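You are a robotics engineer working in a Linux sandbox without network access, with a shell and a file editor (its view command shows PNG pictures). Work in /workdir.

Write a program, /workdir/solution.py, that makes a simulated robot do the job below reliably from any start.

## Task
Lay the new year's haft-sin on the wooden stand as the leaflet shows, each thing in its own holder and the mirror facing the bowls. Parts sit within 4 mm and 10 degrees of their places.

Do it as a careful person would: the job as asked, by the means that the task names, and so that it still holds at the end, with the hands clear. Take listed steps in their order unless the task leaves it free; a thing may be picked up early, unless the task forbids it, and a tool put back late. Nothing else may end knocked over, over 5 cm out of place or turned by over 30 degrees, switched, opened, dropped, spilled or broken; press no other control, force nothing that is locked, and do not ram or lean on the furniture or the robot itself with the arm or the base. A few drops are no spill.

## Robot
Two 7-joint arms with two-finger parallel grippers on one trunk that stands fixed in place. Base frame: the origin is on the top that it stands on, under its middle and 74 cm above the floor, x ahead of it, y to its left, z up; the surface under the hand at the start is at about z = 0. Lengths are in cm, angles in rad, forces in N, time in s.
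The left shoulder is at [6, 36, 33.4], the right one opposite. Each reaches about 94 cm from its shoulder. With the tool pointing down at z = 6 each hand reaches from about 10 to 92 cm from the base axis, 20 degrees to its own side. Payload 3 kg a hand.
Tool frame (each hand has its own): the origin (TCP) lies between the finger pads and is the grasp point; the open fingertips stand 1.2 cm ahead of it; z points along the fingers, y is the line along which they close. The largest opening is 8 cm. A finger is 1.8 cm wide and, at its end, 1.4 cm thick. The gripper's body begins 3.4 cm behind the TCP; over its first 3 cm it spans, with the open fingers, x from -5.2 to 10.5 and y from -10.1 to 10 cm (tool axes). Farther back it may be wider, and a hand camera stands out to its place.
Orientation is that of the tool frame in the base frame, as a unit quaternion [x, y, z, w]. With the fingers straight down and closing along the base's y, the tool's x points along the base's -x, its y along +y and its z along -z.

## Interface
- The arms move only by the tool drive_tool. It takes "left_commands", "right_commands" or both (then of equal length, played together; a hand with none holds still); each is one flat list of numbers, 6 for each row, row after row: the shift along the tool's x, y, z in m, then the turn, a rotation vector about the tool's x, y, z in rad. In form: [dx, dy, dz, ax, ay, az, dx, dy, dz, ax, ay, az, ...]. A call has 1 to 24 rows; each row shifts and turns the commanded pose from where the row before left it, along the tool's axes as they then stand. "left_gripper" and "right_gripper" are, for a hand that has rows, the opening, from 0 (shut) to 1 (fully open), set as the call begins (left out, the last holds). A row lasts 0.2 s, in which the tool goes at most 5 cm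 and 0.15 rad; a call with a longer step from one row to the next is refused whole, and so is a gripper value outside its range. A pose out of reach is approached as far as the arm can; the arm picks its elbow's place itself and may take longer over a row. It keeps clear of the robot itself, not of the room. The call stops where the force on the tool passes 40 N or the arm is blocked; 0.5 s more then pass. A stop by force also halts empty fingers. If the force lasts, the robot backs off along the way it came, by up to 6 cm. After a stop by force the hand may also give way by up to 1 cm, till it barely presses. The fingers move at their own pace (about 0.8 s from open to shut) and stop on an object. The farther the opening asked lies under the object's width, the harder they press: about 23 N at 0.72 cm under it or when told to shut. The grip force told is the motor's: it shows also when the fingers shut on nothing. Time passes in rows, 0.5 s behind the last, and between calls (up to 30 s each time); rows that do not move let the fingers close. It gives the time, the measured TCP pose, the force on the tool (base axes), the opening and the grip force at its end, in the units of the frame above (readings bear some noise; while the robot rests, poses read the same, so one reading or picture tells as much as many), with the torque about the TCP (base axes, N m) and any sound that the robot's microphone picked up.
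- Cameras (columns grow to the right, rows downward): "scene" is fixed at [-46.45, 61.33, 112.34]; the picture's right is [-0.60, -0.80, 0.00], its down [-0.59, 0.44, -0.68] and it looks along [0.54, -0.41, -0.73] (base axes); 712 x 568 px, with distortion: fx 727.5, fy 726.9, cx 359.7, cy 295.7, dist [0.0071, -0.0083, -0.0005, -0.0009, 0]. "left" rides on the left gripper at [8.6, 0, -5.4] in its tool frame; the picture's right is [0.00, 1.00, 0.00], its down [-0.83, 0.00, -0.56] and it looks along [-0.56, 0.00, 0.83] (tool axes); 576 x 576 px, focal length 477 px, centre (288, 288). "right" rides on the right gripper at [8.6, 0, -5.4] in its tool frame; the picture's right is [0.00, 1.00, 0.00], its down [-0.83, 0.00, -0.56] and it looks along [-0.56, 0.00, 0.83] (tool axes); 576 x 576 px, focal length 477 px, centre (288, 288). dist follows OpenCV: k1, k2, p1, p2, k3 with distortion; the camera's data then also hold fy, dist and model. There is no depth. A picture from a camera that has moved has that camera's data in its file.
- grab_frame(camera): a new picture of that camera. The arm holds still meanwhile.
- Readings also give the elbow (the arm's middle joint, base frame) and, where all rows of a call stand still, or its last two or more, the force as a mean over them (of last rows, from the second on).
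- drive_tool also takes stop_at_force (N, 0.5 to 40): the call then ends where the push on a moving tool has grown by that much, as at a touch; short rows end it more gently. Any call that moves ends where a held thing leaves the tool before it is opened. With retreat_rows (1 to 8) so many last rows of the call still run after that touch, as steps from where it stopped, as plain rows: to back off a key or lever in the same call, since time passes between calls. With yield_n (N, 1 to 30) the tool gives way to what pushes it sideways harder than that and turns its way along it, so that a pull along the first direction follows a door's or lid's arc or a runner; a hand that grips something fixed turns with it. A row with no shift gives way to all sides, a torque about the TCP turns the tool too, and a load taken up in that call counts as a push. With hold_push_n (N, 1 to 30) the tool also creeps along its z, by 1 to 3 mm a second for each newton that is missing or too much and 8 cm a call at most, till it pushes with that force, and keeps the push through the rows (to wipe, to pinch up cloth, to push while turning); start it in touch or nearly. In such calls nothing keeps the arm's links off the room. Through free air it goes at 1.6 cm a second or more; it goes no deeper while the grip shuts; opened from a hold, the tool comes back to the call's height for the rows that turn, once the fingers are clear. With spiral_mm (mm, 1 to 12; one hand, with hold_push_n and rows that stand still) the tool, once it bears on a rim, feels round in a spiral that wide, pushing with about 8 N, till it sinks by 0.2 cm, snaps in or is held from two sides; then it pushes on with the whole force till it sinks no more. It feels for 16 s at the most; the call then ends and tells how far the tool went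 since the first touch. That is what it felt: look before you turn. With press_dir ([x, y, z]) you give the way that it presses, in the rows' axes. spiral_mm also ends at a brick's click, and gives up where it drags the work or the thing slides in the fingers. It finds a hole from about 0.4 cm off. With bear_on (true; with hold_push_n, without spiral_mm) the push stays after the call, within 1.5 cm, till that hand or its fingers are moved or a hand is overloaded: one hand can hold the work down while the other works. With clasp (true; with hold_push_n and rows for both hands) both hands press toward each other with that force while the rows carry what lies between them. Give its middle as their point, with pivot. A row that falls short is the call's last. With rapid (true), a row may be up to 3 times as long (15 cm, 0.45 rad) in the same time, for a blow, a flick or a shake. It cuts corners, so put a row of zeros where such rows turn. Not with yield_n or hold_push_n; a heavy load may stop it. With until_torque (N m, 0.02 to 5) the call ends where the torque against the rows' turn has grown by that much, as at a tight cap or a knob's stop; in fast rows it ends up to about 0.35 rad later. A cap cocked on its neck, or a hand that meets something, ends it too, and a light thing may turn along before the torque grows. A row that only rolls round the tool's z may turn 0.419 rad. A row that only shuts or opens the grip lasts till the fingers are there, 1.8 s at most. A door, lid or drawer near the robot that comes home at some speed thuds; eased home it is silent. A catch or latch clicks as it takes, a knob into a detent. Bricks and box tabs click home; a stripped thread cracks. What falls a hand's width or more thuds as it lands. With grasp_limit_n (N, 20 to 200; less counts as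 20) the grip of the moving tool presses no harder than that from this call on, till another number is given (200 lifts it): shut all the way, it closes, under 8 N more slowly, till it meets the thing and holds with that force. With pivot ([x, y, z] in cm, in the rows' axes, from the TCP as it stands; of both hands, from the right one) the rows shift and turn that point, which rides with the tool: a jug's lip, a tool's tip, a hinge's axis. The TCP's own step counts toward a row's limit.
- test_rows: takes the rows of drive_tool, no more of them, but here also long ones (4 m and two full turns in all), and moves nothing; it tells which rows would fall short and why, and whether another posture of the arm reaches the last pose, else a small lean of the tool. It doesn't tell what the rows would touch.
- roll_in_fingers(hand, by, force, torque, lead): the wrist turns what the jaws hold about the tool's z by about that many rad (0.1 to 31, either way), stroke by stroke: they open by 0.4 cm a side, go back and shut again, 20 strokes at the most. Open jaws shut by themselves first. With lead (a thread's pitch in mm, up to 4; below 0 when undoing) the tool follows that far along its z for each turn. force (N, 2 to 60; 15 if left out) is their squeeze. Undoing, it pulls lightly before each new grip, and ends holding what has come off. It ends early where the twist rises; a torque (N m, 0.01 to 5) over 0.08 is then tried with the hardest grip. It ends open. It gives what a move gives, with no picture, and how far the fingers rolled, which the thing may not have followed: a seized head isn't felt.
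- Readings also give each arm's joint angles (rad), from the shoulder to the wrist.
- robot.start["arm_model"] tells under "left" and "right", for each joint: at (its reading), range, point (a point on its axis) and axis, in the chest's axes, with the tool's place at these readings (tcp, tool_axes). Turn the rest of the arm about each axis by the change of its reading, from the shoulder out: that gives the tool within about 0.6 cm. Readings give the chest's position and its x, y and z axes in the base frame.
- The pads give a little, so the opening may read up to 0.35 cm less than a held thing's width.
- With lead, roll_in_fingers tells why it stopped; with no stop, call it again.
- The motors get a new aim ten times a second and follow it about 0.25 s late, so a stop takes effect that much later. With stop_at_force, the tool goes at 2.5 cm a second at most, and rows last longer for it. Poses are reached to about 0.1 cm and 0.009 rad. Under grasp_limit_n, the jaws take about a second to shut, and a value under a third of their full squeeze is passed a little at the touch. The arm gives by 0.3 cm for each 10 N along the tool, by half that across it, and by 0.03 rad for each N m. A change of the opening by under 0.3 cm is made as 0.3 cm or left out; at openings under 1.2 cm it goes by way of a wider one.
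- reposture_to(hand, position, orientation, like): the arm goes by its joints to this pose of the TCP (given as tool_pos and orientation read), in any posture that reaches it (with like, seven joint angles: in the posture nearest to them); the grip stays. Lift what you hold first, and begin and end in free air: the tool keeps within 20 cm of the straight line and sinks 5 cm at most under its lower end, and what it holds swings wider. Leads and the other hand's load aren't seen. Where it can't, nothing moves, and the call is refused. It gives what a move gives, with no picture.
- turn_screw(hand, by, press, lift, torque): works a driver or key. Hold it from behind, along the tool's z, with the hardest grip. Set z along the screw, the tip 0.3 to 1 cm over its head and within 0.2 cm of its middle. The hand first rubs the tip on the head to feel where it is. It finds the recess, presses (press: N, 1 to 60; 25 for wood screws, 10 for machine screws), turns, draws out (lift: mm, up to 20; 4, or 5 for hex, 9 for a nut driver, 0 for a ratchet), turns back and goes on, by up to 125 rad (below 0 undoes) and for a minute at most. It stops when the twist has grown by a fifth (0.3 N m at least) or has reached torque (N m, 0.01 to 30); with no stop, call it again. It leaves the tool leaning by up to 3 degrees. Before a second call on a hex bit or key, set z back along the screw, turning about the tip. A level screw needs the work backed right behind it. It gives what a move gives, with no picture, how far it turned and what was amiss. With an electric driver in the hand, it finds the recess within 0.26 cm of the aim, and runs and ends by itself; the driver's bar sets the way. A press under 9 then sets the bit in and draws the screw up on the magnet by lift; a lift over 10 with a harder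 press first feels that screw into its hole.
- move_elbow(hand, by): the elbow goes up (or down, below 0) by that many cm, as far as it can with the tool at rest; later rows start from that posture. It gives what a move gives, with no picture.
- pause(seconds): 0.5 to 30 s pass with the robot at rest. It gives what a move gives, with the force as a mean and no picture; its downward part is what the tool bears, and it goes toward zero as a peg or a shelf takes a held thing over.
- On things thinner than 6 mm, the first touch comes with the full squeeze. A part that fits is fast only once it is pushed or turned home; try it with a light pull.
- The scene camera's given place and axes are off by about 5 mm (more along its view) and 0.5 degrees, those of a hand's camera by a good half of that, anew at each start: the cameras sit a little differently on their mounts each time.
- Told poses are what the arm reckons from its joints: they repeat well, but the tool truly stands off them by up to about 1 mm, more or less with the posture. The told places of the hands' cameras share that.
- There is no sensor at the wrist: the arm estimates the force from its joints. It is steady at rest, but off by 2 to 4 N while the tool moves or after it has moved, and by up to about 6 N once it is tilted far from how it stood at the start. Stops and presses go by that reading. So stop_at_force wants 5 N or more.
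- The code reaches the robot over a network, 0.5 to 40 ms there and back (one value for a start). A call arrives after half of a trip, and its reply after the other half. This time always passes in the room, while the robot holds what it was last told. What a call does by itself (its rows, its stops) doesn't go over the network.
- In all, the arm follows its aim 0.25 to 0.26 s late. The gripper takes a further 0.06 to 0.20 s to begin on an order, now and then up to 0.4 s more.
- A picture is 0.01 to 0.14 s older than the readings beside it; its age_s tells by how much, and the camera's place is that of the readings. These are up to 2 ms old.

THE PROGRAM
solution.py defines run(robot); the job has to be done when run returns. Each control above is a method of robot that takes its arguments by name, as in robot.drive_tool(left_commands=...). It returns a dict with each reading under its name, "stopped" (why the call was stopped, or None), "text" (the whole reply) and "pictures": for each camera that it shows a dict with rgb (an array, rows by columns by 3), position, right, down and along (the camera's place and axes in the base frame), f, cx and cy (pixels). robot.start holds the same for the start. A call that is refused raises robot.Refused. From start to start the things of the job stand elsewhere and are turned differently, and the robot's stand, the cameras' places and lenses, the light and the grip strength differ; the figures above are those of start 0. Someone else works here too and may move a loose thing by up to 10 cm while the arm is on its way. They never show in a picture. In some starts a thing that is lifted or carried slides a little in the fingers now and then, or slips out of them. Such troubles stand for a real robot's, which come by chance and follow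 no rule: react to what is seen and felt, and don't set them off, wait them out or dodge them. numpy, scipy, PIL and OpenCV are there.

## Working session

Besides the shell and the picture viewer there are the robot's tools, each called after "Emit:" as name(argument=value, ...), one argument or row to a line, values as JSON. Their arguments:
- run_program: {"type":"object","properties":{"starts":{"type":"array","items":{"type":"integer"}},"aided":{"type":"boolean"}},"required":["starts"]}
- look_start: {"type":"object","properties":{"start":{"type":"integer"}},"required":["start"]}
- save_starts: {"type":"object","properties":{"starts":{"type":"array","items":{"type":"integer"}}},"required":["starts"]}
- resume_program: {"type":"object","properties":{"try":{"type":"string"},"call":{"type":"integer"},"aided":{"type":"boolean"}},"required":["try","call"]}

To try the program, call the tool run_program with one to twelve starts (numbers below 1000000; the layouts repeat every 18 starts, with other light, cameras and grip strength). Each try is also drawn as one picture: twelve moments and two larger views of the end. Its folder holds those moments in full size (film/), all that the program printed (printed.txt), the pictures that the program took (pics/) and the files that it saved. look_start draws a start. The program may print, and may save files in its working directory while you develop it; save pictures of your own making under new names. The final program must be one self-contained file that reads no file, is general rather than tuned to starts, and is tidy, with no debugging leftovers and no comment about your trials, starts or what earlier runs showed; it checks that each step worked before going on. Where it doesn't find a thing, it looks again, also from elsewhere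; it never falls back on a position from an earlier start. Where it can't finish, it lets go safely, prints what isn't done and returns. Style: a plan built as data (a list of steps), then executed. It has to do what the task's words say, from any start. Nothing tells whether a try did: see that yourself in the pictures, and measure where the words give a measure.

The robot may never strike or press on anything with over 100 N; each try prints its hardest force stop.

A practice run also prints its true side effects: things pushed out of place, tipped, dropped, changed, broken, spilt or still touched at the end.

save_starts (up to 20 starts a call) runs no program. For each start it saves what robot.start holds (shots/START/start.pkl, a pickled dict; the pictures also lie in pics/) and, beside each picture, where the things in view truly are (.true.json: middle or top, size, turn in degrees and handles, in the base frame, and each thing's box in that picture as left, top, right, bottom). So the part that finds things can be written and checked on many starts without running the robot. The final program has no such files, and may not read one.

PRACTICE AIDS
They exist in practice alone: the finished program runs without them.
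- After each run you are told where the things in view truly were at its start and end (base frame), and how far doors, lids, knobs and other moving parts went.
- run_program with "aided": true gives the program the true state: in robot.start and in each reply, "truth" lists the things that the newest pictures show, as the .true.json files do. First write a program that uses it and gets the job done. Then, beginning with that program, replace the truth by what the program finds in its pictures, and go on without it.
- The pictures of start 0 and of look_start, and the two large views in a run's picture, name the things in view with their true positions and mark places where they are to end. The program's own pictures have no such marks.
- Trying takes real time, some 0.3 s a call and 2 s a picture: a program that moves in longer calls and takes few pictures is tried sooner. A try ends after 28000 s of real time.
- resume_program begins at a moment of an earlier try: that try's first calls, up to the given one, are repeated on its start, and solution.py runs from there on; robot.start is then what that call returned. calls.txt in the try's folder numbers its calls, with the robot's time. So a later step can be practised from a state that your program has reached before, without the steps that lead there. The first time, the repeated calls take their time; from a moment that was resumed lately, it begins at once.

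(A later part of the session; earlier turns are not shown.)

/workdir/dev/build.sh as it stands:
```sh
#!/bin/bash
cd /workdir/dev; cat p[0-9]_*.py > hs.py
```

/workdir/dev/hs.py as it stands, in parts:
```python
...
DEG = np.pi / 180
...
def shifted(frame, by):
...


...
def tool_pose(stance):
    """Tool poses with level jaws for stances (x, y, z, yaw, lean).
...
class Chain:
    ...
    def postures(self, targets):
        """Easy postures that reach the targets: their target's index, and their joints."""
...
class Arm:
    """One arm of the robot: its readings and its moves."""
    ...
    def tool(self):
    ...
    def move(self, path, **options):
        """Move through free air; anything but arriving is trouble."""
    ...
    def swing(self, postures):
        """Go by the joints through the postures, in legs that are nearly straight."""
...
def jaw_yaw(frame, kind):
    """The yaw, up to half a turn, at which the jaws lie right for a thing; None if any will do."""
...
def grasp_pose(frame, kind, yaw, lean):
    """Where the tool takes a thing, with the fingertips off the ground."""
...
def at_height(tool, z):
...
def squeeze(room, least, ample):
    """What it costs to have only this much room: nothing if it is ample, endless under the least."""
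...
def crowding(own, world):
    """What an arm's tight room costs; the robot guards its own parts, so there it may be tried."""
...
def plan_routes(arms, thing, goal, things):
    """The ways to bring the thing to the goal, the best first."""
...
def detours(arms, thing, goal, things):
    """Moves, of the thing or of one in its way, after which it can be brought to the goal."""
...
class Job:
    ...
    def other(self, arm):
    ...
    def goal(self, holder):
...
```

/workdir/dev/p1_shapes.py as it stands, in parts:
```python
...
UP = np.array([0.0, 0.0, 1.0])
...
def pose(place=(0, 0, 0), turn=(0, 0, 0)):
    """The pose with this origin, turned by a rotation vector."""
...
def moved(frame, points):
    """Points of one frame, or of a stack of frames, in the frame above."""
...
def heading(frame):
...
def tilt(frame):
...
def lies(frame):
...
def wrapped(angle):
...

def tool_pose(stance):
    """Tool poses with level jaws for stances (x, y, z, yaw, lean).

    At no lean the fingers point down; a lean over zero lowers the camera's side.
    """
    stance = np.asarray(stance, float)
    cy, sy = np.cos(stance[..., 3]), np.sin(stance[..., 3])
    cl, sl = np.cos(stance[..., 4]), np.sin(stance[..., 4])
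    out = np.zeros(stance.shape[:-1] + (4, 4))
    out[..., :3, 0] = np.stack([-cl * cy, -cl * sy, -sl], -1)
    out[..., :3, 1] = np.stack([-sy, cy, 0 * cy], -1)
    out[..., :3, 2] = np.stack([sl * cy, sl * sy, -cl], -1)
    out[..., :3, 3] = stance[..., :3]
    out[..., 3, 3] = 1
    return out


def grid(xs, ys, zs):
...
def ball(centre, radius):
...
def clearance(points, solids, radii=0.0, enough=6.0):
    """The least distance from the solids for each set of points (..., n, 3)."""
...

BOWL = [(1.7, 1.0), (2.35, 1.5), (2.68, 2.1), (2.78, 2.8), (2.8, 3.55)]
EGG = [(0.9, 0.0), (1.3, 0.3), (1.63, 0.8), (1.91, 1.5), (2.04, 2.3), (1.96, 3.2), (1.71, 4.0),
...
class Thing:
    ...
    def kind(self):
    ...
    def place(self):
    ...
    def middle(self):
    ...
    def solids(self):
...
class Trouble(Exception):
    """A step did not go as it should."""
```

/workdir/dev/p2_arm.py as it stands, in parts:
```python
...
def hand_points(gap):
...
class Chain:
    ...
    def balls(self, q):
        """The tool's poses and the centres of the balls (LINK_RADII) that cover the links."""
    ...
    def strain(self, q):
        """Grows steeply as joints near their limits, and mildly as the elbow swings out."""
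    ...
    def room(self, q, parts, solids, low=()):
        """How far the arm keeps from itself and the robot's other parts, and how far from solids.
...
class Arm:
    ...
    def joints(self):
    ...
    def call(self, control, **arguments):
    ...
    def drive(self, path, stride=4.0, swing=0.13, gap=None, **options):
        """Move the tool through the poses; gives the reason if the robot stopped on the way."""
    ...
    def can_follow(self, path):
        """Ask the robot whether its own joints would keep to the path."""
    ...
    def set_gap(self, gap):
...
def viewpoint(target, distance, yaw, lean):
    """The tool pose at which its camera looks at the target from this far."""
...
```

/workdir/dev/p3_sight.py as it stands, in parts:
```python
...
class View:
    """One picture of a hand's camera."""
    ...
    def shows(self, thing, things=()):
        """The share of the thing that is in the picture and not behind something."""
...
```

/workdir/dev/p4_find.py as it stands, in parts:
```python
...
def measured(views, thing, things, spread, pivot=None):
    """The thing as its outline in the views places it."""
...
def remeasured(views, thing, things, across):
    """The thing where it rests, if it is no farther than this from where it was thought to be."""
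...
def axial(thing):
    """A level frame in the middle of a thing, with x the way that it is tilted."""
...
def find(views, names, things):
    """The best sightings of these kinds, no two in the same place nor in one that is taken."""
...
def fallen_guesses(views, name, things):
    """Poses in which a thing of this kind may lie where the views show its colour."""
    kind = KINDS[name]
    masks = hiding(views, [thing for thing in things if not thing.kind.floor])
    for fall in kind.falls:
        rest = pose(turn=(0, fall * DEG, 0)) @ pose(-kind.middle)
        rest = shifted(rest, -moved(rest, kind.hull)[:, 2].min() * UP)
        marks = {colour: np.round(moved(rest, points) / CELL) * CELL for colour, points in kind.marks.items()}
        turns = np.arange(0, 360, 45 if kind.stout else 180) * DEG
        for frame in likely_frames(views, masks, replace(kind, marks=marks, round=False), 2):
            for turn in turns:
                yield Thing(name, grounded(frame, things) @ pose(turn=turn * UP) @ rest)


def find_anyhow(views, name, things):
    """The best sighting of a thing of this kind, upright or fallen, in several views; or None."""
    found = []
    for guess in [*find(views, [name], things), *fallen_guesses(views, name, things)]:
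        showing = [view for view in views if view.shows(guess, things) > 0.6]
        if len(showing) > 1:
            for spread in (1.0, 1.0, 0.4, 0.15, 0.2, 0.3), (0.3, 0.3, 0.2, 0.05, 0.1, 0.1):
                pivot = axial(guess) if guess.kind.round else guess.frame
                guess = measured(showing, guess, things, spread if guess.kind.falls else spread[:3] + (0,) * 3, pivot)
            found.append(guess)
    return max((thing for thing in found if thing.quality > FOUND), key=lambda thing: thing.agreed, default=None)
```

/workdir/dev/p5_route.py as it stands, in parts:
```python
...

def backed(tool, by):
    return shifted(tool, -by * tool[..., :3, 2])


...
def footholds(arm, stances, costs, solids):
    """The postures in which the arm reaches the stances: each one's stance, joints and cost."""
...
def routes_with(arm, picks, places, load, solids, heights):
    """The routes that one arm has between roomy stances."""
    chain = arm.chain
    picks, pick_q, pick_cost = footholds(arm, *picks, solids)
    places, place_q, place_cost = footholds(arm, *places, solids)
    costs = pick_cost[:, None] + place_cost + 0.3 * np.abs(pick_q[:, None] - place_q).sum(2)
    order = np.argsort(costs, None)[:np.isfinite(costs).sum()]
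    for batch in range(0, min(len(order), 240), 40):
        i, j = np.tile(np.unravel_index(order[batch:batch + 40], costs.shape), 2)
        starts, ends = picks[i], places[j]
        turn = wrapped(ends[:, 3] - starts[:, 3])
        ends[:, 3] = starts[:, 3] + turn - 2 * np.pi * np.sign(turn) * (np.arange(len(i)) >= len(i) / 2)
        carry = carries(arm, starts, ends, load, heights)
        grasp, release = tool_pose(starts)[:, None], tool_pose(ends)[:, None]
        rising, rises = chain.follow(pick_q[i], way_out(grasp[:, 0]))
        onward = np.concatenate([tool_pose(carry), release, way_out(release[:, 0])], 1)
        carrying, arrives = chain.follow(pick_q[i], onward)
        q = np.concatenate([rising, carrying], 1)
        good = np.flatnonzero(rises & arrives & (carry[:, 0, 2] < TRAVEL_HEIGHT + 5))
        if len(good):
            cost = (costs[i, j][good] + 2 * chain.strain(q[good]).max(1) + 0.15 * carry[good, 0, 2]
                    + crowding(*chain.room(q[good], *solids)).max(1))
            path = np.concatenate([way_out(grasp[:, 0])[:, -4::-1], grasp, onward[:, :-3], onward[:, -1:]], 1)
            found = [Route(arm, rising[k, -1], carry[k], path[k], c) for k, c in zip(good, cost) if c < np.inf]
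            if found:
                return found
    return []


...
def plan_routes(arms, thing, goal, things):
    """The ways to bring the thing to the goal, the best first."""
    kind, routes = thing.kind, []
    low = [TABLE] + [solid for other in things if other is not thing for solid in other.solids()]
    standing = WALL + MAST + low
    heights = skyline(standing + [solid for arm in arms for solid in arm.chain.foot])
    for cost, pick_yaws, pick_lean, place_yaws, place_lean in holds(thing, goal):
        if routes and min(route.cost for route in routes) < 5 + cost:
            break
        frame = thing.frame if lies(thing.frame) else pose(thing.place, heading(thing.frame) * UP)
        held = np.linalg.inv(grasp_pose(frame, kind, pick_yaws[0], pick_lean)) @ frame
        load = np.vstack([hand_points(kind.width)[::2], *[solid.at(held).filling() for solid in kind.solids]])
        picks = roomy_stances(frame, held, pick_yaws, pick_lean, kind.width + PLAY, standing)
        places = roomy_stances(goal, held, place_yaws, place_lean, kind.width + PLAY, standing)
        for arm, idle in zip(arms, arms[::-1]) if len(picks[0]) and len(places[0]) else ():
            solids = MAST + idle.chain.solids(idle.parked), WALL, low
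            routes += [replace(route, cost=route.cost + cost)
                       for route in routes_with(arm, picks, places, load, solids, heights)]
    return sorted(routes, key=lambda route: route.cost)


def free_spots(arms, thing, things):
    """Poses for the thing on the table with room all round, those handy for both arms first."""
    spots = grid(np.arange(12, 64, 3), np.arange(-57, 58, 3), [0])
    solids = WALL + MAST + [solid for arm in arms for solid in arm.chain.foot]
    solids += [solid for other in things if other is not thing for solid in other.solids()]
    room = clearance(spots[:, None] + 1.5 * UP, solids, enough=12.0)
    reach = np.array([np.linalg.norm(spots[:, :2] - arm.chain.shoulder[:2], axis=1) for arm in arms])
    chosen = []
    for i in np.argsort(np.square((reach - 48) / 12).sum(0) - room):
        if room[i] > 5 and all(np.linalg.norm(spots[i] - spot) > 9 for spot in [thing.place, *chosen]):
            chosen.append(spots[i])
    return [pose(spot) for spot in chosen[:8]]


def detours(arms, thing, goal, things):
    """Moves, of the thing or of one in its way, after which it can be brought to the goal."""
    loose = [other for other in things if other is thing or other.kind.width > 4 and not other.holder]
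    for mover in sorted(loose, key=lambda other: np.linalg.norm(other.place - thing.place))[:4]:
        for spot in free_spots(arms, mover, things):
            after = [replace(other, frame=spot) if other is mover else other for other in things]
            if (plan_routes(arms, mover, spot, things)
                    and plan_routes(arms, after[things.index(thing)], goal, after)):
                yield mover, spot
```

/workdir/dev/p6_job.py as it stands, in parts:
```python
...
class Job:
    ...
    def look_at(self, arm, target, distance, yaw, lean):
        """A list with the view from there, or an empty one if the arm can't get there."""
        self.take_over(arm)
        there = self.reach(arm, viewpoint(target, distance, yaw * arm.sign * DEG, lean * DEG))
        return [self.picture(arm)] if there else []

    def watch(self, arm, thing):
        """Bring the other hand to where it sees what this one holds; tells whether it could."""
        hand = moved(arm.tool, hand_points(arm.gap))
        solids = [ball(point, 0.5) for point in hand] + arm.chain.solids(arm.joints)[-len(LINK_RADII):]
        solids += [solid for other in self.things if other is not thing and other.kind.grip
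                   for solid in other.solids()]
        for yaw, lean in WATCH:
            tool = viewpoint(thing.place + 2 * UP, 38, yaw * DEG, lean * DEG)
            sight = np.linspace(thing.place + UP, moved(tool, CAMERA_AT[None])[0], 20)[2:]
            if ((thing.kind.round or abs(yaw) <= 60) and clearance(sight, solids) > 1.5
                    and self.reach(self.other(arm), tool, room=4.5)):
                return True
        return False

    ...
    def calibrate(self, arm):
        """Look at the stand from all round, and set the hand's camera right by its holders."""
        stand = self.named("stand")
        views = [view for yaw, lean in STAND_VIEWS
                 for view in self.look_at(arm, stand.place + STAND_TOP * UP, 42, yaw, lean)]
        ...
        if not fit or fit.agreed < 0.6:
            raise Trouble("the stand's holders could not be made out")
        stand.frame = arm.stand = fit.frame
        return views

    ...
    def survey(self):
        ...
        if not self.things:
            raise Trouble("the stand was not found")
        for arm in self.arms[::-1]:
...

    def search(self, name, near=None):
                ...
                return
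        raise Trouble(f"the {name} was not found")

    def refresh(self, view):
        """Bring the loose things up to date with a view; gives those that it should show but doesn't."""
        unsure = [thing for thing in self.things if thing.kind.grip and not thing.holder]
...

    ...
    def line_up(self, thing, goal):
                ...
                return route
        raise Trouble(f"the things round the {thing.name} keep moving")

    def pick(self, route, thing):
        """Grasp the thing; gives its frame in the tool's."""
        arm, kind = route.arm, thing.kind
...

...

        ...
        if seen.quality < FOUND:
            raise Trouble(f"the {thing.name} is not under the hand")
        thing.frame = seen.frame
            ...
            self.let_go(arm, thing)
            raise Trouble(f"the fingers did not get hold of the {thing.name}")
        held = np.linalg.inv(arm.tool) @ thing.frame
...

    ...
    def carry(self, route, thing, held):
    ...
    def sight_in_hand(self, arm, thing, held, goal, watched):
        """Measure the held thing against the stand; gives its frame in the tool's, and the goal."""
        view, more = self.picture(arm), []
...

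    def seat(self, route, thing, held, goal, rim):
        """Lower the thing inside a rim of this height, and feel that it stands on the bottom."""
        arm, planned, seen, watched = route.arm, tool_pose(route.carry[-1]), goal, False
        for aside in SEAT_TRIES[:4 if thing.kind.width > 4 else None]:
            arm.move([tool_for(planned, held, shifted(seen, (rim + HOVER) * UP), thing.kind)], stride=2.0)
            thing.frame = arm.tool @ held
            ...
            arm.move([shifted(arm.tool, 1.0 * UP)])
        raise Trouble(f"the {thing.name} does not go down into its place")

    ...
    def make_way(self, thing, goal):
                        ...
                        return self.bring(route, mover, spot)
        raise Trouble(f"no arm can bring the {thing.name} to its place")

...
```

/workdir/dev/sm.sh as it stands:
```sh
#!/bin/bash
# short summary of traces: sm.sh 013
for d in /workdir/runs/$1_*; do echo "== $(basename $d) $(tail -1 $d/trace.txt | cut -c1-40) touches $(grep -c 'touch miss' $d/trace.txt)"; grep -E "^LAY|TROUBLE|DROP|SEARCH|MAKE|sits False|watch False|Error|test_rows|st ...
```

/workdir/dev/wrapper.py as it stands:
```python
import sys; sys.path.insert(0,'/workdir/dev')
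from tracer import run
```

View /workdir/start0/pics/000_scene.png

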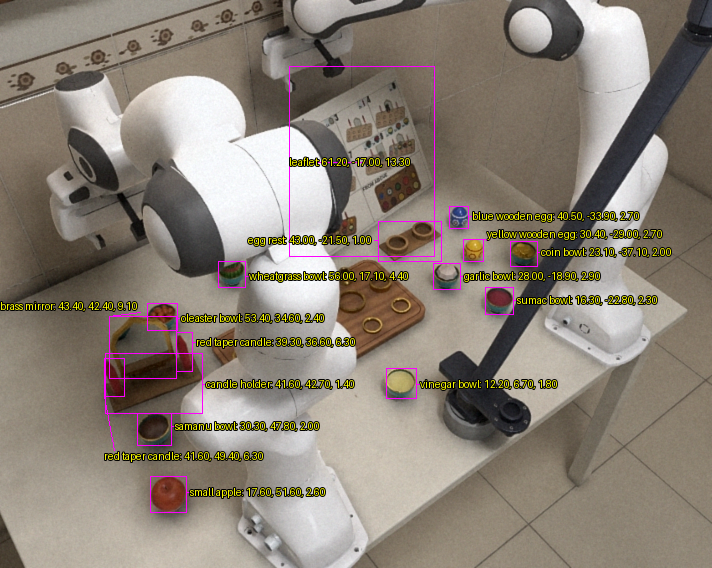

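```bash
cd /workdir/dev; cat t_plan.py; ./sm.sh 013 130 12; ls /workdir/runs
```

```text
from devlib import *
LAY=pickle.load(open('lay.pkl','rb'))
class R: pass
def setup(s):
    r=R(); r.start=pickle.load(open(f'/workdir/shots/{s}/start.pkl','rb')); rd=dict(r.start)
    arms=[Arm(r,rd,x) for x in('left','right')]; things=[Thing(NAMES[t['name']],true_frame(t)) for t in LAY[s]]
    if not any(t.name=='stand' for t in things): things.append(Thing('stand',pose((33.2,0,0))))
    if not any(t.name=='leaflet' for t in things): things.append(Thing('leaflet',pose((55.5,[t for t in things if t.name=='stand'][0].place[1]-32,0))))
    return arms,things
if __name__=='__main__':
  for s in map(int,sys.argv[1:]):
    arms,things=setup(s); stand=[t for t in things if t.name=='stand'][0]; out=[]; t0=time.time()
    for step in PLAN:
        c=[t for t in things if t.name==step['thing'] and not t.holder]
        if not c: continue
        h=HOLDERS[step['holder']]; goal=stand.frame@pose((h.x,h.y,STAND_TOP)); th=min(c,key=lambda t:np.linalg.norm(t.place-goal[:3,3]))
        rs=plan_routes(arms,th,goal,things)
        if rs: r=rs[0]; out.append(f'{th.name[:3]} {r.arm.side[0]}{r.carry[0,4]/DEG:.0f} h{r.carry[0,2]:.0f} c{r.cost:.0f}')
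        else: out.append(f'**{th.name} {th.place[:2]}')
        th.frame=goal; th.holder=step['holder']
    print(s,'%.0fs'%(time.time()-t0),' | '.join(out),flush=True)
== 013_start0 END t 505.0 cpu 60.800304786999995 touches 10
LAY apple back right ring t 215.6 call 155
  TROUBLE the apple is not under the hand t 228.4 call 165
LAY apple back right ring t 228.4 call 165
   DROP at [22.8, 56.28, 14.36]
   stopped drive_tool stopped in row 9 (left hand): the held thing left the tool; the commanded pose is now the measured one
  TROUBLE the left hand did not arrive: stopped in row 9 (left hand): the held thing left the tool; the commanded pose is now the 
  TROUBLE the apple slipped out t 250.5 call 181
LAY yellow egg right cup t 286.1 call 205
  sits False
LAY blue egg left cup t 318.9 call 228
  sits False
LAY sumac first front ring t 405.4 call 283
== 013_start1 END t 888.0 cpu 209.025776484 touches 35
LAY candle left socket t 122.4 call 87
  SEARCH ('candle', array([42.51, 16.72,  0.8 ]))
  TROUBLE the candle was not where it had been seen t 141.9 call 102
LAY candle left socket t 141.9 call 102
  SEARCH ('candle', array([32.95, 12.39,  0.  ]))
  TROUBLE the candle was not where it had been seen t 162.0 call 114
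LAY candle left socket t 162.0 call 114
  SEARCH ('candle', array([33.24, 12.75,  0.  ]))
  TROUBLE the candle was not where it had been seen t 187.6 call 130
LAY candle right socket t 187.6 call 130
  TROUBLE the candle does not go down into its place t 275.3 call 204
LAY candle right socket t 287.3 call 209
== 013_start2 END t 2.3 cpu 0.006356172000000049 touches 0
   stopped drive_tool stopped in row 3 (right hand): the force on the tool passed its limit at 40 N (the readings are from after t
  TROUBLE the right hand did not arrive: stopped in row 3 (right hand): the force on the tool passed its limit at 40 N (the readin
    raise Trouble(f"the {self.side} hand did not arrive: {stopped or f'{miss:.1f} cm short'}")
hs.Trouble: the right hand did not arrive: stopped in row 3 (right hand): the force on the tool passed its limit at 40 N (the read
== 013_start3 END t 195.1 cpu 12.285688912 touches 6
LAY mirror slot t 75.4 call 57
  watch False [ 35.62 -63.64  53.74]
  watch False [ 35.62 -63.64  53.74]
  watch False [ 35.62 -63.64  53.74]
  watch False [ 35.62 -63.66  53.74]
  sits False
LAY wheatgrass back middle ring t 195.1 call 144
  SEARCH ('wheatgrass',)
TypeError: 'int' object is not subscriptable
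== 013_start5 END t 647.0 cpu 51.045701738000005 touches 21
LAY yellow egg right cup t 311.1 call 221
  sits False
LAY vinegar fifth front ring t 462.2 call 320
  TROUBLE the left arm refused a posture: it found no way there; nothing moved t 472.5 call 324
LAY vinegar fifth front ring t 472.5 call 324
  TROUBLE the left arm refused a posture: it found no way there; nothing moved t 476.1 call 325
LAY vinegar fifth front ring t 476.1 call 325
  TROUBLE the left arm refused a posture: it found no way there; nothing moved t 476.1 call 325
LAY coins third front ring t 522.6 call 350
  TROUBLE the coins does not go down into its place t 583.3 call 391
LAY coins third front ring t 599.5 call 396
  sits False
== 013_start6 END t 657.5 cpu 58.644272236 touches 19
LAY apple back right ring t 230.8 call 168
  TROUBLE the apple is not under the hand t 243.8 call 177
LAY samanu second front ring t 401.3 call 279
  TROUBLE the samanu does not go down into its place t 454.4 call 318
LAY sumac first front ring t 510.8 call 353
   test_rows: right hand would fall short: row 18 (row 18: the arm would meet the other arm; short by 11.4 cm and 0.0 rad; no clea
   test_rows: right hand would fall short: row 18 (row 18: the arm would meet the other arm; short by 11.2 cm and 0.0 rad; no clea
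   test_rows: right hand would fall short: row 18 (row 18: the arm would meet the other arm; short by 11.1 cm and 0.0 rad; no clea
LAY oleaster fourth front ring t 593.9 call 411
  TROUBLE the right arm refused a posture: it found no way there; nothing moved t 609.7 call 417
LAY oleaster fourth front ring t 609.7 call 417
  TROUBLE the right arm refused a posture: it found no way there; nothing moved t 609.7 call 417
002_start1
003_start12
004_start12
005_start12
006_start18
006_start19
006_start20
006_start21
006_start22
006_start23
006_start24
006_start25
006_start26
006_start27
006_start28
006_start29
007_start4
008_start4
009_start4
010_start4
011_start4
012_start4
013_start0
013_start1
013_start2
013_start3
013_start5
013_start6
014_start12
015_start12
016_start5
017_start13
```

```bash
cd /workdir/dev; ./build.sh; cat > /workdir/solution.py <<'EOF'
import sys; sys.path.insert(0,'/workdir/dev')
from hs import *
def run(robot):
    rd=dict(robot.start); arms=[Arm(robot,rd,s) for s in ('left','right')]
    ims=[]
    for arm in arms:
        back=shifted(arm.tool,(min(0,58-arm.tool[0,3]),0,2)); arm.move([back,at_height(back,40)])
    for arm in sorted(arms,key=lambda a:-a.sign*a.tool[1,3]):
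        arm.swing(np.linspace(arm.joints,arm.parked,20)[1:])
    for arm in arms:
        for yaw in (90,140):
            t=tool_pose([22,58*arm.sign,50,yaw*arm.sign*DEG,35*DEG])
            q=arm.chain.postures(t[None])[1]
            if not len(q): print('no',yaw); continue
            q=q[np.argmin(np.abs(q-arm.joints).sum(1))]
            arm.swing(np.linspace(arm.joints,q,20)[1:])
            ims.append(robot.grab_frame(camera=arm.side)['pictures'][arm.side]['rgb'])
    cv2.imwrite('side.png',cv2.resize(np.hstack(ims),None,fx=.5,fy=.5)[...,::-1])
EOF
```

```text
(no output)
```

Emit:
run_program(
  starts=[2,9],
  aided=true,
)

```text
start 2: the program ran to its end; ended at 18 s after 12 calls; force stops 0; side effects: none; picture: runs/018_start2/film.png
truly, at the start (base frame, cm): sumac bowl middle [10.4, -13.2, 2.3], turned 91.0 degrees; samanu bowl middle [50.0, 27.9, 2.0], turned -50.0 degrees; coin bowl middle [44.0, -37.0, 2.0], turned 57.0 degrees; oleaster bowl middle [22.8, 40.2, 2.4], turned -146.0 degrees; vinegar bowl middle [31.2, -36.3, 1.8], turned 39.0 degrees; garlic bowl middle [6.5, -22.9, 2.9], turned 175.0 degrees; wheatgrass bowl middle [52.4, 9.4, 4.4], turned -26.0 degrees; small apple middle [25.3, 54.8, 2.6], turned 14.0 degrees; brass mirror middle [46.1, 44.8, 9.1], turned -89.0 degrees; red taper candle middle [42.9, 51.2, 6.3], turned -89.0 degrees; blue wooden egg middle [28.2, -17.2, 2.7], turned -30.0 degrees; red taper candle middle [43.2, 38.2, 6.3], turned -89.0 degrees; yellow wooden egg middle [33.0, -25.2, 2.7], turned 92.0 degrees; leaflet middle [65.3, -25.4, 13.3], turned -86.0 degrees; candle holder middle [44.3, 44.7, 1.4], turned -89.0 degrees; egg rest middle [43.0, -21.5, 1.0], turned -90.0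 degrees
truly, at the end (base frame, cm): samanu bowl middle [50.0, 27.9, 2.0], turned -50.0 degrees; coin bowl middle [44.0, -37.0, 2.0], turned 57.0 degrees; wheatgrass bowl middle [52.4, 9.4, 4.4], turned -26.0 degrees; small apple middle [25.3, 54.8, 2.6], turned 14.0 degrees; brass mirror middle [46.1, 44.8, 9.1], turned -89.0 degrees; blue wooden egg middle [28.2, -17.2, 2.7], turned -30.0 degrees; red taper candle middle [43.2, 38.2, 6.3], turned -89.0 degrees; yellow wooden egg middle [33.0, -25.2, 2.7], turned 92.0 degrees

start 9: the program ran to its end; ended at 19 s after 13 calls; force stops 0; side effects: none; picture: runs/018_start9/film.png
truly, at the start (base frame, cm): sumac bowl middle [16.7, -9.6, 2.3], turned 170.0 degrees; samanu bowl middle [28.7, 41.4, 2.0], turned -35.0 degrees; coin bowl middle [32.5, -18.0, 2.0], turned -67.0 degrees; oleaster bowl middle [12.7, 16.0, 2.4], turned -20.0 degrees; vinegar bowl middle [14.5, 6.1, 1.8], turned 105.0 degrees; garlic bowl middle [50.8, 1.2, 2.9], turned 166.0 degrees; wheatgrass bowl middle [22.0, 59.3, 4.4], turned -140.0 degrees; small apple middle [37.7, 46.2, 2.6], turned 165.0 degrees; brass mirror middle [57.5, 42.4, 9.1], turned -77.0 degrees; red taper candle middle [53.1, 48.0, 6.3], turned -77.0 degrees; blue wooden egg middle [49.7, 20.5, 2.7], turned -8.0 degrees; red taper candle middle [56.0, 35.4, 6.3], turned -77.0 degrees; yellow wooden egg middle [2.7, -21.7, 2.7], turned -156.0 degrees; wooden stand middle [33.2, 10.0, 2.1], turned -90.0 degrees; candle holder middle [55.7, 42.0, 1.4], turned -77.0 degrees; egg rest middle [43.0, -21.5, 1.0], turned -90.0 degrees
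truly, at the end (base frame, cm): sumac bowl middle [16.7, -9.6, 2.3], turned 170.0 degrees; oleaster bowl middle [12.7, 16.0, 2.4], turned -20.0 degrees; vinegar bowl middle [14.5, 6.1, 1.8], turned 105.0 degrees; garlic bowl middle [50.8, 1.2, 2.9], turned 166.0 degrees; wheatgrass bowl middle [22.0, 59.3, 4.4], turned -140.0 degrees; small apple middle [37.7, 46.2, 2.6], turned 165.0 degrees; yellow wooden egg middle [2.7, -21.7, 2.7], turned -156.0 degrees
```

```bash
cd /workdir; cp dev/wrapper.py solution.py; python3 -c "
import cv2,numpy as np
a=[cv2.imread(f'runs/018_start{s}/side.png') for s in (2,9)]
w=max(x.shape[1] for x in a)
cv2.imwrite('dev/a.png',np.vstack([np.pad(x,((0,0),(0,w-x.shape[1]),(0,0)))[::-1,::-1] for x in a]))"; cat runs/018_start2/printed.txt
```

```text
(no output)
```

View /workdir/dev/a.png

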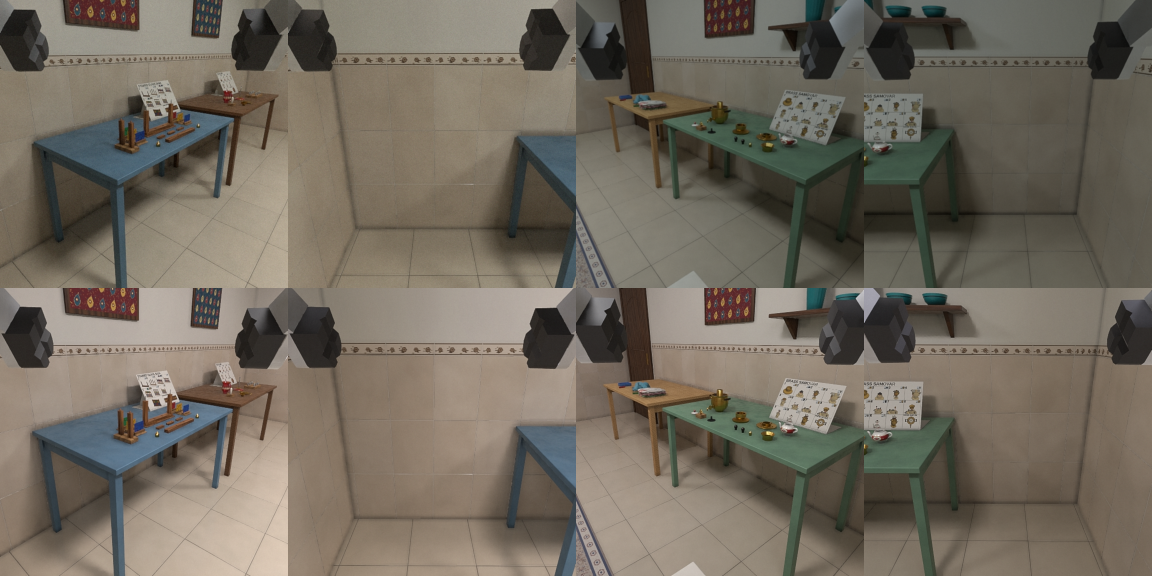

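```bash
cd /workdir/dev; export OMP_NUM_THREADS=1 OPENBLAS_NUM_THREADS=1
python3 - <<'EOF'
import re
s=open('p5_route.py').read()
s=s.replace('''def backed(tool, by):''','''def as_held(tool, frame, kind):
    """A thing's frame in the tool's, once the jaws have centred it and set it square."""
    held = np.linalg.inv(tool) @ frame
    grip = held[:3, 3] + kind.grip * held[:3, 2]
    held = pose(turn=turn_onto(held[:3, 2], held[:3, 2] * (1, 0, 1))) @ held
    return shifted(held, grip * (1, 0, 1) - held[:3, 3] - kind.grip * held[:3, 2])


def tool_for(planned, held, goal, kind):
    """The tool pose, turned as like the planned one as may be, that sets what it holds at the goal."""
    if not kind.round:
        return goal @ np.linalg.inv(held)
    tool = pose(turn=turn_onto((planned @ held)[:3, 2], goal[:3, 2])) @ planned
    return shifted(tool, goal[:3, 3] - (tool @ held)[:3, 3])


def backed(tool, by):''')
s=s.replace('''        frame = thing.frame if lies(thing.frame) else pose(thing.place, heading(thing.frame) * UP)
''','''        frame = thing.frame if lies(thing.frame) else pose(thing.place, heading(thing.frame) * UP)
''')
s=s.replace('''    picks, pick_q, pick_cost = footholds(arm, *picks, solids)
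    places,''','''    picks, pick_q, pick_cost = footholds(arm, *picks, solids)
    if not np.isfinite(pick_cost).any():
        return []
    places,''')
s=s.replace('''    return [pose(spot) for spot in chosen[:8]]
''','''    upright = [pose(spot) for spot in chosen[:8] if thing.kind.stout]
    lying = [pose(spot, turn * DEG * UP) @ at_rest(thing.kind, tilt(thing.frame))
             for spot in chosen[:4] for turn in range(0, 360, 60) if lies(thing.frame)]
    return upright + lying
''')
s=s.replace("other is thing or other.kind.width > 4 and not other.holder","other is thing or other.kind.stout and not other.holder")
open('p5_route.py','w').write(s)

s=open('p1_shapes.py').read()
s=s.replace('''def tool_pose(stance):''','''def turn_onto(a, b):
    """The least rotation vector that takes direction a to direction b."""
    axis = np.cross(a, b)
    return axis * np.arctan2(np.linalg.norm(axis), a @ b) / max(np.linalg.norm(axis), 1e-9)


def tool_pose(stance):''')
s=s.replace('''BOWL = [''','''def at_rest(kind, fall):
    """The frame of a thing that lies at this tilt, towards x, with its middle over the origin."""
    frame = pose(turn=(0, fall, 0)) @ pose(-kind.middle)
    return shifted(frame, -moved(frame, kind.hull)[:, 2].min() * UP)


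BOWL = [''',1)
open('p1_shapes.py','w').write(s)

s=open('p4_find.py').read()
s=s.replace('''        rest = pose(turn=(0, fall * DEG, 0)) @ pose(-kind.middle)
        rest = shifted(rest, -moved(rest, kind.hull)[:, 2].min() * UP)
''','''        rest = at_rest(kind, fall * DEG)
''')
s=s.replace('''                pivot = axial(guess) if guess.kind.round else guess.frame
                guess = measured(showing, guess, things, spread if guess.kind.falls else spread[:3] + (0,) * 3, pivot)
''','''                guess = measured(showing, guess, things, spread, axial(guess))
''')
open('p4_find.py','w').write(s)
EOF
./build.sh; (python3 t_park.py "[[-1.5,0,0,1.9,0,1.4,-0.75]]" > o1.txt 2>&1 &) 
```

```text
(no output)
```

```bash
cd /workdir/dev; cat > p6_scene.py <<'EOF'
# ------------------------------------------------------------------------------ looking about

# Views of the table, for the left hand and mirrored for the right: target, distance, yaw, lean.
SURVEY = [((50, 16, 0), 58, 0, -15), ((18, 18, 0), 55, 0, -45), ((18, 56, 0), 55, 40, -35),
          ((50, 52, 0), 58, 10, -15)]
STAND_VIEWS = [(70, -22), (0, -5), (-90, -15), (-160, -28)]
SEARCH_SPOTS = grid([8, 28, 48, 66], np.linspace(-66, 66, 7), [0])
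UNSEEN = {"leaflet": box((45, 80), (-90, 90), (0, 27)),       # where these may be till they are found
          "mirror": box((-5, 80), (-90, 90), (0, 18))}
MOVABLE = [name for name, kind in KINDS.items() if kind.grip]
FINDING_ORDER = [["stand"], ["leaflet"], ["rack"], ["egg rest"], ["mirror"], MOVABLE]


class Scene:
    """What is known of the table, and the looks of the empty hands that keep it up to date."""

    def __init__(self, robot):
        readings = dict(robot.start)
        self.arms = [Arm(robot, readings, side) for side in ("left", "right")]
        self.things, self.last_seen = [], {}

    def named(self, name):
        return next((thing for thing in self.things if thing.name == name), None)

    def missing(self, names):
        return [name for name in names
                if sum(thing.name == name for thing in self.things) < KINDS[name].count]

    def lose(self, thing, place):
        self.things.remove(thing)
        self.last_seen[thing.name] = np.array([*place[:2], 2.0])

    def other(self, arm):
        return self.arms[arm is self.arms[0]]

    def room_along(self, arm, postures):
        """The room that the arm has in these postures: to the robot, and to everything else."""
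        idle = self.other(arm)
        standing = [solid for thing in self.things for solid in thing.solids()]
        standing += [solid for name, solid in UNSEEN.items() if not self.named(name)]
        return arm.chain.room(postures, MAST + idle.chain.solids(idle.joints), [TABLE, *WALL, *standing])

    def travel(self, arm, q):
        """Take the empty hand to a posture, over everything on the table; tells whether it could."""
        def cost(way):
            own, world = self.room_along(arm, way)
            slack = max(0.0, LINK_ROOM + 0.5 - min(world[0], world[-1]))
            return crowding(np.maximum(own, -1), world + slack).max() + 0.01 * len(way)

        if arm.tool[2, 3] < TRAVEL_HEIGHT - 1:
            arm.drive([at_height(arm.tool, TRAVEL_HEIGHT)])
        if arm.gap < OPEN - 0.2:
            arm.set_gap(OPEN)
        tried = []
        while np.abs(arm.joints - q).max() > 0.03:
            ways = joint_ways(arm.joints, q)
            costs = [np.inf if i in tried else cost(way) for i, way in enumerate(ways)]
            tried.append(np.argmin(costs))
            if min(costs) == np.inf:
                return False
            if arm.swing(ways[tried[-1]]):
                break
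        return True

    def take_over(self, arm):
        """Get the other arm out of this one's way."""
        self.travel(self.other(arm), PARKED)

    def ease(self, arm, postures):
        """What it costs to look from these postures; endless where there is too little room."""
        own, world = self.room_along(arm, postures)
        return 2 * arm.chain.strain(postures) + crowding(own - 1.5, world - 1.0)

    def look_from(self, arm, target, distance, yaw, lean):
        """A list with the view from there, or an empty one if the arm can't get there."""
        self.take_over(arm)
        postures = arm.chain.postures(viewpoint(target, distance, yaw * arm.sign * DEG, lean * DEG)[None])[1]
        for q in postures:
            if self.ease(arm, q[None])[0] < np.inf and self.travel(arm, q):
                return [picture(arm)]
        return []

    def outlooks(self, arm, target, leans, screens=()):
        """Postures with a free sight of the target, the easiest first, each with the view's yaw."""
        screens = [*screens, *MAST, *[solid for one in self.arms for solid in one.chain.foot]]
        screens += [solid for thing in self.things for solid in thing.solids()
                    if not thing.kind.floor and np.linalg.norm((thing.middle - target)[:2]) > 2]
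        sides = grid((38, 48), np.arange(-180, 180, 20) * DEG, np.array(leans) * DEG)
        tools = np.array([viewpoint(target, *side) for side in sides])
        index, postures = arm.chain.postures(tools)
        if not len(index):
            return []
        sights = np.linspace(target, moved(tools[index], CAMERA_AT[None])[:, 0], 30, axis=1)[:, 2:]
        costs = self.ease(arm, postures) + 0.1 * sides[index, 0] + squeeze(clearance(sights, screens), 1, 2.5)
        return [(sides[index[i], 1], postures[i]) for i in np.argsort(costs) if costs[i] < np.inf]

    def look_round(self, target, count):
        """Up to this many views of a place, from sides that are well apart."""
        views, yaws = [], []
        for arm in sorted(self.arms, key=lambda arm: abs(np.linalg.norm(target - arm.chain.shoulder) - 50)):
            self.take_over(arm)
            for yaw, q in self.outlooks(arm, target, (0, -15)):
                if all(abs(wrapped(yaw - other)) > 70 * DEG for other in yaws) and self.travel(arm, q):
                    views.append(picture(arm))
                    yaws.append(yaw)
                if len(views) == count:
                    return views
        return views

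    def take_stock(self, names, views):
        """Enter what the views show of these kinds, and look for the rest where they show least."""
        def enter(views):
            for group in FINDING_ORDER:
                self.things += find(views, self.missing(name for name in group if name in names), self.things)

        def coverage(spot):
            return sum(view.shows(Thing("apple", pose(spot)), self.things) > 0.9 for view in views)

        enter(views)
        for spot in sorted(SEARCH_SPOTS, key=coverage) if self.missing(names) else ():
            enter(self.look_round(spot, 2))
            if not self.missing(names):
                return

    def survey(self):
        """Find the stand, set the cameras right by its holders, and find everything round it."""
        for arm in self.arms:
            back = shifted(arm.tool, (min(0, 58 - arm.tool[0, 3]), 0, 2))
            arm.drive([back, at_height(back, 40)])
        for arm in sorted(self.arms, key=lambda arm: -arm.sign * arm.tool[1, 3]):
            self.travel(arm, PARKED)
        views = [view for arm in self.arms for target, *rest in SURVEY
                 for view in self.look_from(arm, np.array(target) * (1, arm.sign, 1), *rest)]
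        self.take_stock(["stand"], views)
        stand = self.named("stand")
        if not stand:
            raise Trouble("the stand was not found")
        top = stand.place + STAND_TOP * UP
        for arm in self.arms[::-1]:
            close = [view for side in STAND_VIEWS for view in self.look_from(arm, top, 42, *side)]
            fit = calibrate(close, stand) if len(close) > 1 else None
            if not fit or fit.agreed < 0.6:
                raise Trouble("the stand's holders could not be made out")
            stand.frame = arm.stand = fit.frame
            views += close
        self.take_stock(KINDS, views)

    def search(self, name):
        """Look for a thing, upright or fallen: where it was last seen, then all over the table."""
        near = self.last_seen.get(name, self.named("stand").place)
        for spot in [near, *sorted(SEARCH_SPOTS, key=lambda spot: np.linalg.norm(spot - near))]:
            glimpsed = find_anyhow(self.look_round(spot, 2), name, self.things)
            views = self.look_round(glimpsed.middle, 3) if glimpsed else []
            seen = find_anyhow(views, name, self.things) if glimpsed else None
            if seen:
                self.things.append(seen)
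                for view in views:
                    self.refresh(view, but=seen)
                return
        raise Trouble(f"the {name} was not found")

    def refresh(self, view, but=None):
        """Bring the loose things up to date with a view; gives those that it should show but doesn't."""
        unsure = [thing for thing in self.things if thing.kind.grip and not thing.holder and thing is not but]
        gone = []
        for thing in unsure[:]:
            if view.shows(thing, self.things) > 0.7:
                seen = remeasured([view], thing, self.things, 0.5)
                if seen.quality > FOUND:
                    thing.frame = seen.frame
                    unsure.remove(thing)
                else:
                    gone.append(thing)
        sure = [thing for thing in self.things if thing not in unsure]
        for seen in find([view], {thing.name for thing in unsure}, sure):
            thing = min((thing for thing in unsure if thing.name == seen.name),
                        key=lambda thing: np.linalg.norm(thing.place - seen.place))
            if not lies(thing.frame) and np.linalg.norm(thing.place - seen.place) < 13:
                thing.frame = seen.frame
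                gone = [other for other in gone if other is not thing]
        return gone

    def review_stand(self, count):
        """Look whether the stand is still in its place, and follow it if not; gives the views."""
        stand = self.named("stand")
        views = self.look_round(stand.place + STAND_TOP * UP, count)
        guesses = [stand, *find(views, ["stand"], [])] if views else []
        seen = max((measured(views, guess, self.things, (0.5, 0.5, 0, 0, 0, DEG)) for guess in guesses),
                   key=lambda seen: seen.agreed, default=stand)
        shift = seen.frame @ np.linalg.inv(stand.frame)
        if seen.quality > FOUND and np.linalg.norm(seen.place - stand.place) + 20 * abs(heading(shift)) > 0.4:
            for thing in [stand, *[thing for thing in self.things if thing.holder]]:
                thing.frame = shift @ thing.frame
            for arm in self.arms:
                arm.stand = shift @ arm.stand
        return views

    def stand_shift(self, view, near):
        """The move that takes the stand, round a pose on it, to where the view shows it."""
        stand = self.named("stand")
        seen = measured([view], replace(stand, frame=view.arm.stand), self.things,
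                        (0.15, 0.15, 0.08, 0, 0, 0.2 * DEG), near)
        return seen.frame @ np.linalg.inv(stand.frame)


def picture(arm):
    """A view from the arm's camera, once the arm has come to rest."""
    arm.call("pause", seconds=0.5)
    return View(arm, arm.robot.grab_frame(camera=arm.side)["pictures"][arm.side])


EOF
git mv 2>/dev/null; mv p6_job.py p6_older.txt; cat > p7_job.py <<'EOF'
# ------------------------------------------------------------------------------ doing the job

HOVER = 2.5                        # of a foot over its holder, where both are measured
TOUCH = 6.0                        # N
SEAT_TRIES = [(0, 0), (0, 0), (0, 1), (0, -1), (1, 0), (-1, 0), (0, 2), (0, -2), (2, 0), (-2, 0)]
ATTEMPTS = 6
IN_PLACE, UPRIGHT = 0.35, 8 * DEG  # how far a thing that is laid may be off


class Job(Scene):
    """Takes the things to their holders."""

    def goal(self, holder):
        return self.named("stand").frame @ pose((HOLDERS[holder].x, HOLDERS[holder].y, STAND_TOP))

    def undone(self):
        return [step for step in PLAN if all(thing.holder != step["holder"] for thing in self.things)]

    def line_up(self, thing, goal):
        """Bring a hand over the thing, in a posture from which it can reach the goal; gives its route."""
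        for _ in range(4):
            planned = [other.middle for other in self.things]
            for route in varied(plan_routes(self.arms, thing, goal, self.things)):
                self.take_over(route.arm)
                if self.travel(route.arm, route.joints) and route.arm.can_follow(route.path):
                    break
            else:
                return None
            if thing in self.refresh(picture(route.arm)):
                self.lose(thing, thing.place)
                raise Trouble(f"the {thing.name} is not where it was seen")
            if all(np.linalg.norm(other.middle - was) < 1 for other, was in zip(self.things, planned)):
                return route
        raise Trouble(f"the things round the {thing.name} keep moving")

    def pick(self, route, thing):
        """Grasp the thing; gives its frame in the tool's."""
        arm, kind = route.arm, thing.kind
        yaw, lean = route.carry[0, 3:]

        def grasp():
            square = jaw_yaw(thing.frame, kind)
            return grasp_pose(thing.frame, kind, yaw if square is None else yaw + wrapped(2 * (square - yaw)) / 2, lean)

        entry = backed(grasp(), ENTRY)
        arm.move([at_height(entry, TRAVEL_HEIGHT), entry], gap=kind.width + PLAY)
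        seen = remeasured([picture(arm)], thing, self.things, 0.4)
        if seen.quality < FOUND:
            raise Trouble(f"the {thing.name} is not under the hand")
        thing.frame = seen.frame
        arm.move([backed(grasp(), ENTRY - 1)])
        if not arm.drive([grasp()], stop_at_force=10):
            arm.set_gap(0)
        if not grips(arm, thing):
            let_go(arm, thing)
            raise Trouble(f"the fingers did not get hold of the {thing.name}")
        return as_held(arm.tool, thing.frame, kind)

    def watch(self, arm, thing):
        """Bring the other hand to where it sees what this one holds; tells whether it could."""
        screens = [ball(point, 0.5) for point in moved(arm.tool, hand_points(arm.gap))]
        screens += [ball(*one) for one in zip(arm.chain.balls(arm.joints[None])[1][0], LINK_RADII)]
        return any(self.travel(self.other(arm), q)
                   for yaw, q in self.outlooks(self.other(arm), thing.place + 2 * UP, (0, 12, 24), screens)
                   if thing.kind.round or abs(np.sin(yaw - heading(thing.frame))) < 0.9)

    def sight_in_hand(self, arm, thing, held, goal, rim, watched):
        """Measure the held thing against the stand; gives its frame in the tool's, and the goal."""
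        views = [picture(arm)]
        tool = views[0].tool
        thing.frame = tool @ held
        shift = self.stand_shift(views[0], goal) if rim else np.eye(4)
        if watched:
            views.append(picture(self.other(arm)))
            views[1].screens += [*views[0].screens, moved(tool, HAND_BODY)]
            views[1].told = shift @ np.linalg.inv(self.stand_shift(views[1], goal)) @ views[1].told
        jaws = pose(tool[:3, 3], np.arctan2(-tool[0, 1], tool[1, 1]) * UP)
        near, far = (measured(views, thing, self.things, size * np.array(thing.kind.slide), jaws) for size in (1, 4))
        thing.frame = far.frame if far.agreed > near.agreed + 0.1 else near.frame
        return np.linalg.inv(tool) @ thing.frame, shift @ goal

    def seat(self, route, thing, held, goal, rim):
        """Lower the thing inside a rim of this height, and feel that it stands on the bottom.

        A stout thing that catches on the rim a second time is left to slide in by itself.
        """
        arm, kind, planned, seen, watched = route.arm, thing.kind, tool_pose(route.carry[-1]), goal, False
        for tried, aside in enumerate(SEAT_TRIES[:4 if kind.stout else None]):
            arm.move([tool_for(planned, held, shifted(seen, (rim + HOVER) * UP), kind)], stride=2.0)
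            thing.frame = arm.tool @ held
            watched = watched or (rim and (kind.watched or tried) and self.watch(arm, thing))
            check_grip(arm, thing)
            held, seen = self.sight_in_hand(arm, thing, held, goal, rim, watched)
            aim = shifted(seen, (*np.multiply(aside, kind.leeway), 0))
            arm.move([tool_for(planned, held, shifted(aim, (rim + 0.7) * UP), kind)], stride=0.8)
            seated = shifted(arm.tool, aim[:3, 3] - (arm.tool @ held)[:3, 3])
            touched = arm.drive([shifted(seated, (rim + 0.5) * UP), shifted(seated, -UP)],
                                stride=0.15, stop_at_force=TOUCH)
            check_grip(arm, thing)
            thing.frame = arm.tool @ held
            enough = rim + 0.4 if kind.stout and tried else np.clip(0.55 * rim, 0.45, 0.8)
            if touched and thing.place[2] - seen[2, 3] < enough:
                return
            arm.move([shifted(arm.tool, UP)])
        raise Trouble(f"the {thing.name} does not go down into its place")

    def bring(self, route, thing, goal, rim=0.0):
        """Take the thing to the goal. After trouble it is put back, or looked for if it has fallen."""
        arm, way = route.arm, tool_pose(route.carry)
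        held = self.pick(route, thing)
        grasp = arm.tool
        try:
            arm.move([at_height(grasp, way[0, 2, 3])], stride=1.5)
            check_grip(arm, thing)
            arm.move(way, stride=3.0, swing=0.1)
            check_grip(arm, thing)
            self.seat(route, thing, held, goal, rim)
        except Trouble:
            arm.call("pause", seconds=1)
            self.take_over(arm)
            if grips(arm, thing):
                put_back(arm, way, grasp)
                thing.frame = arm.tool @ held
                let_go(arm, thing)
            else:
                self.lose(thing, arm.tool[:3, 3])
            raise
        self.take_over(arm)
        let_go(arm, thing)

    def sits(self, thing, goal, views, spread):
        """Whether the views, each set right by the stand, show the thing at the goal."""
        if not views:
            return False
        for view in views:
            view.told = np.linalg.inv(self.stand_shift(view, goal)) @ view.told
        seen = measured(views, thing, self.things, spread, pose(thing.middle))
        thing.frame, thing.quality = seen.frame, seen.quality
        return (seen.quality > FOUND and tilt(seen.frame) < UPRIGHT and abs(heading(seen.frame) - heading(goal)) < UPRIGHT
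                and np.linalg.norm(seen.middle - moved(goal, thing.kind.middle[None])[0]) < IN_PLACE)

    def check(self, thing, holder, views):
        """Enter the thing as laid if it sits in the holder; where the views leave a doubt, look round it."""
        goal = thing.frame = self.goal(holder)
        laid = (self.sits(thing, goal, views, (0.3, 0.3, 0, 0.03, 0.03, 0)) and thing.quality > 0.8
                or self.sits(thing, goal, self.look_round(thing.middle, 3), (0.6, 0.6, 0.5, 0.12, 0.12, 0)))
        thing.holder = holder if laid else None
        if not laid and thing.quality < FOUND:
            self.lose(thing, goal[:3, 3])

    def make_way(self, thing, goal):
        """Set the thing, or one that stands in its way, down where that frees a route to the goal."""
        for mover, spot in islice(detours(self.arms, thing, goal, self.things), 4):
            route = self.line_up(mover, spot)
            if route:
                return self.bring(route, mover, spot)
        raise Trouble(f"no arm can bring the {thing.name} to its place")

    def attempt(self, name, holder):
        """Try once to get a thing of this kind into the holder, or to clear the way for that."""
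        goal = self.goal(holder)
        while self.missing([name]):
            self.search(name)
        thing = min((thing for thing in self.things if thing.name == name and not thing.holder),
                    key=lambda thing: np.linalg.norm(thing.place - goal[:3, 3]) - 1e3 * lies(thing.frame))
        if np.linalg.norm(thing.place - goal[:3, 3]) < IN_PLACE:
            self.check(thing, holder, [])
            if thing.holder or thing not in self.things:
                return
        route = self.line_up(thing, goal)
        if not route:
            return self.make_way(thing, goal)
        self.bring(route, thing, goal, HOLDERS[holder].top - STAND_TOP)
        self.check(thing, holder, [picture(route.arm)])

    def lay(self, step):
        """Do one step of the plan, beginning anew after each trouble."""
        trouble = Trouble(f"the {step['thing']} does not sit in its place")
        for _ in range(ATTEMPTS):
            try:
                self.attempt(step["thing"], step["holder"])
            except Trouble as latest:
                trouble = latest
                self.review_stand(2)
            if step not in self.undone():
                return
        raise trouble

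    def inspect(self):
        """Look over the whole stand, and strike out what no longer sits in its holder."""
        views = self.review_stand(4)
        for thing in [thing for thing in self.things if thing.holder]:
            self.check(thing, thing.holder, [view for view in views if view.shows(thing, self.things) > 0.5])


def grips(arm, thing):
    return 0.6 * thing.kind.width < arm.gap < thing.kind.width + 0.4


def check_grip(arm, thing):
    if not grips(arm, thing):
        raise Trouble(f"the {thing.name} is no longer in the fingers")


def let_go(arm, thing):
    arm.set_gap(thing.kind.width + PLAY)
    arm.move([backed(arm.tool, ENTRY)], stride=1.0)


def put_back(arm, way, grasp):
    """Take what the hand holds back along its way, and set it down where it was taken up."""
    nearest = np.argmin(np.linalg.norm(way[:, :2, 3] - arm.tool[:2, 3], axis=1))
    arm.drive([at_height(arm.tool, way[nearest, 2, 3]), *way[nearest::-1], shifted(grasp, 3 * UP)],
              stride=2.0, swing=0.1)
    arm.drive([at_height(arm.tool, grasp[2, 3] - 1)], stride=0.2, stop_at_force=TOUCH)


def run(robot):
    job = Job(robot)
    try:
        job.survey()
        for _ in range(3):
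            for step in job.undone():
                job.lay(step)
            job.inspect()
            if not job.undone():
                break
    except Trouble as trouble:
        print(f"Stopped: {trouble}.")
    for arm in job.arms:
        job.travel(arm, PARKED)
    for step in job.undone():
        print(f"Not done: step {step['step']}, the {step['thing']} into the {step['holder']}.")
EOF
cat o1.txt
```

```text
(no output)
```

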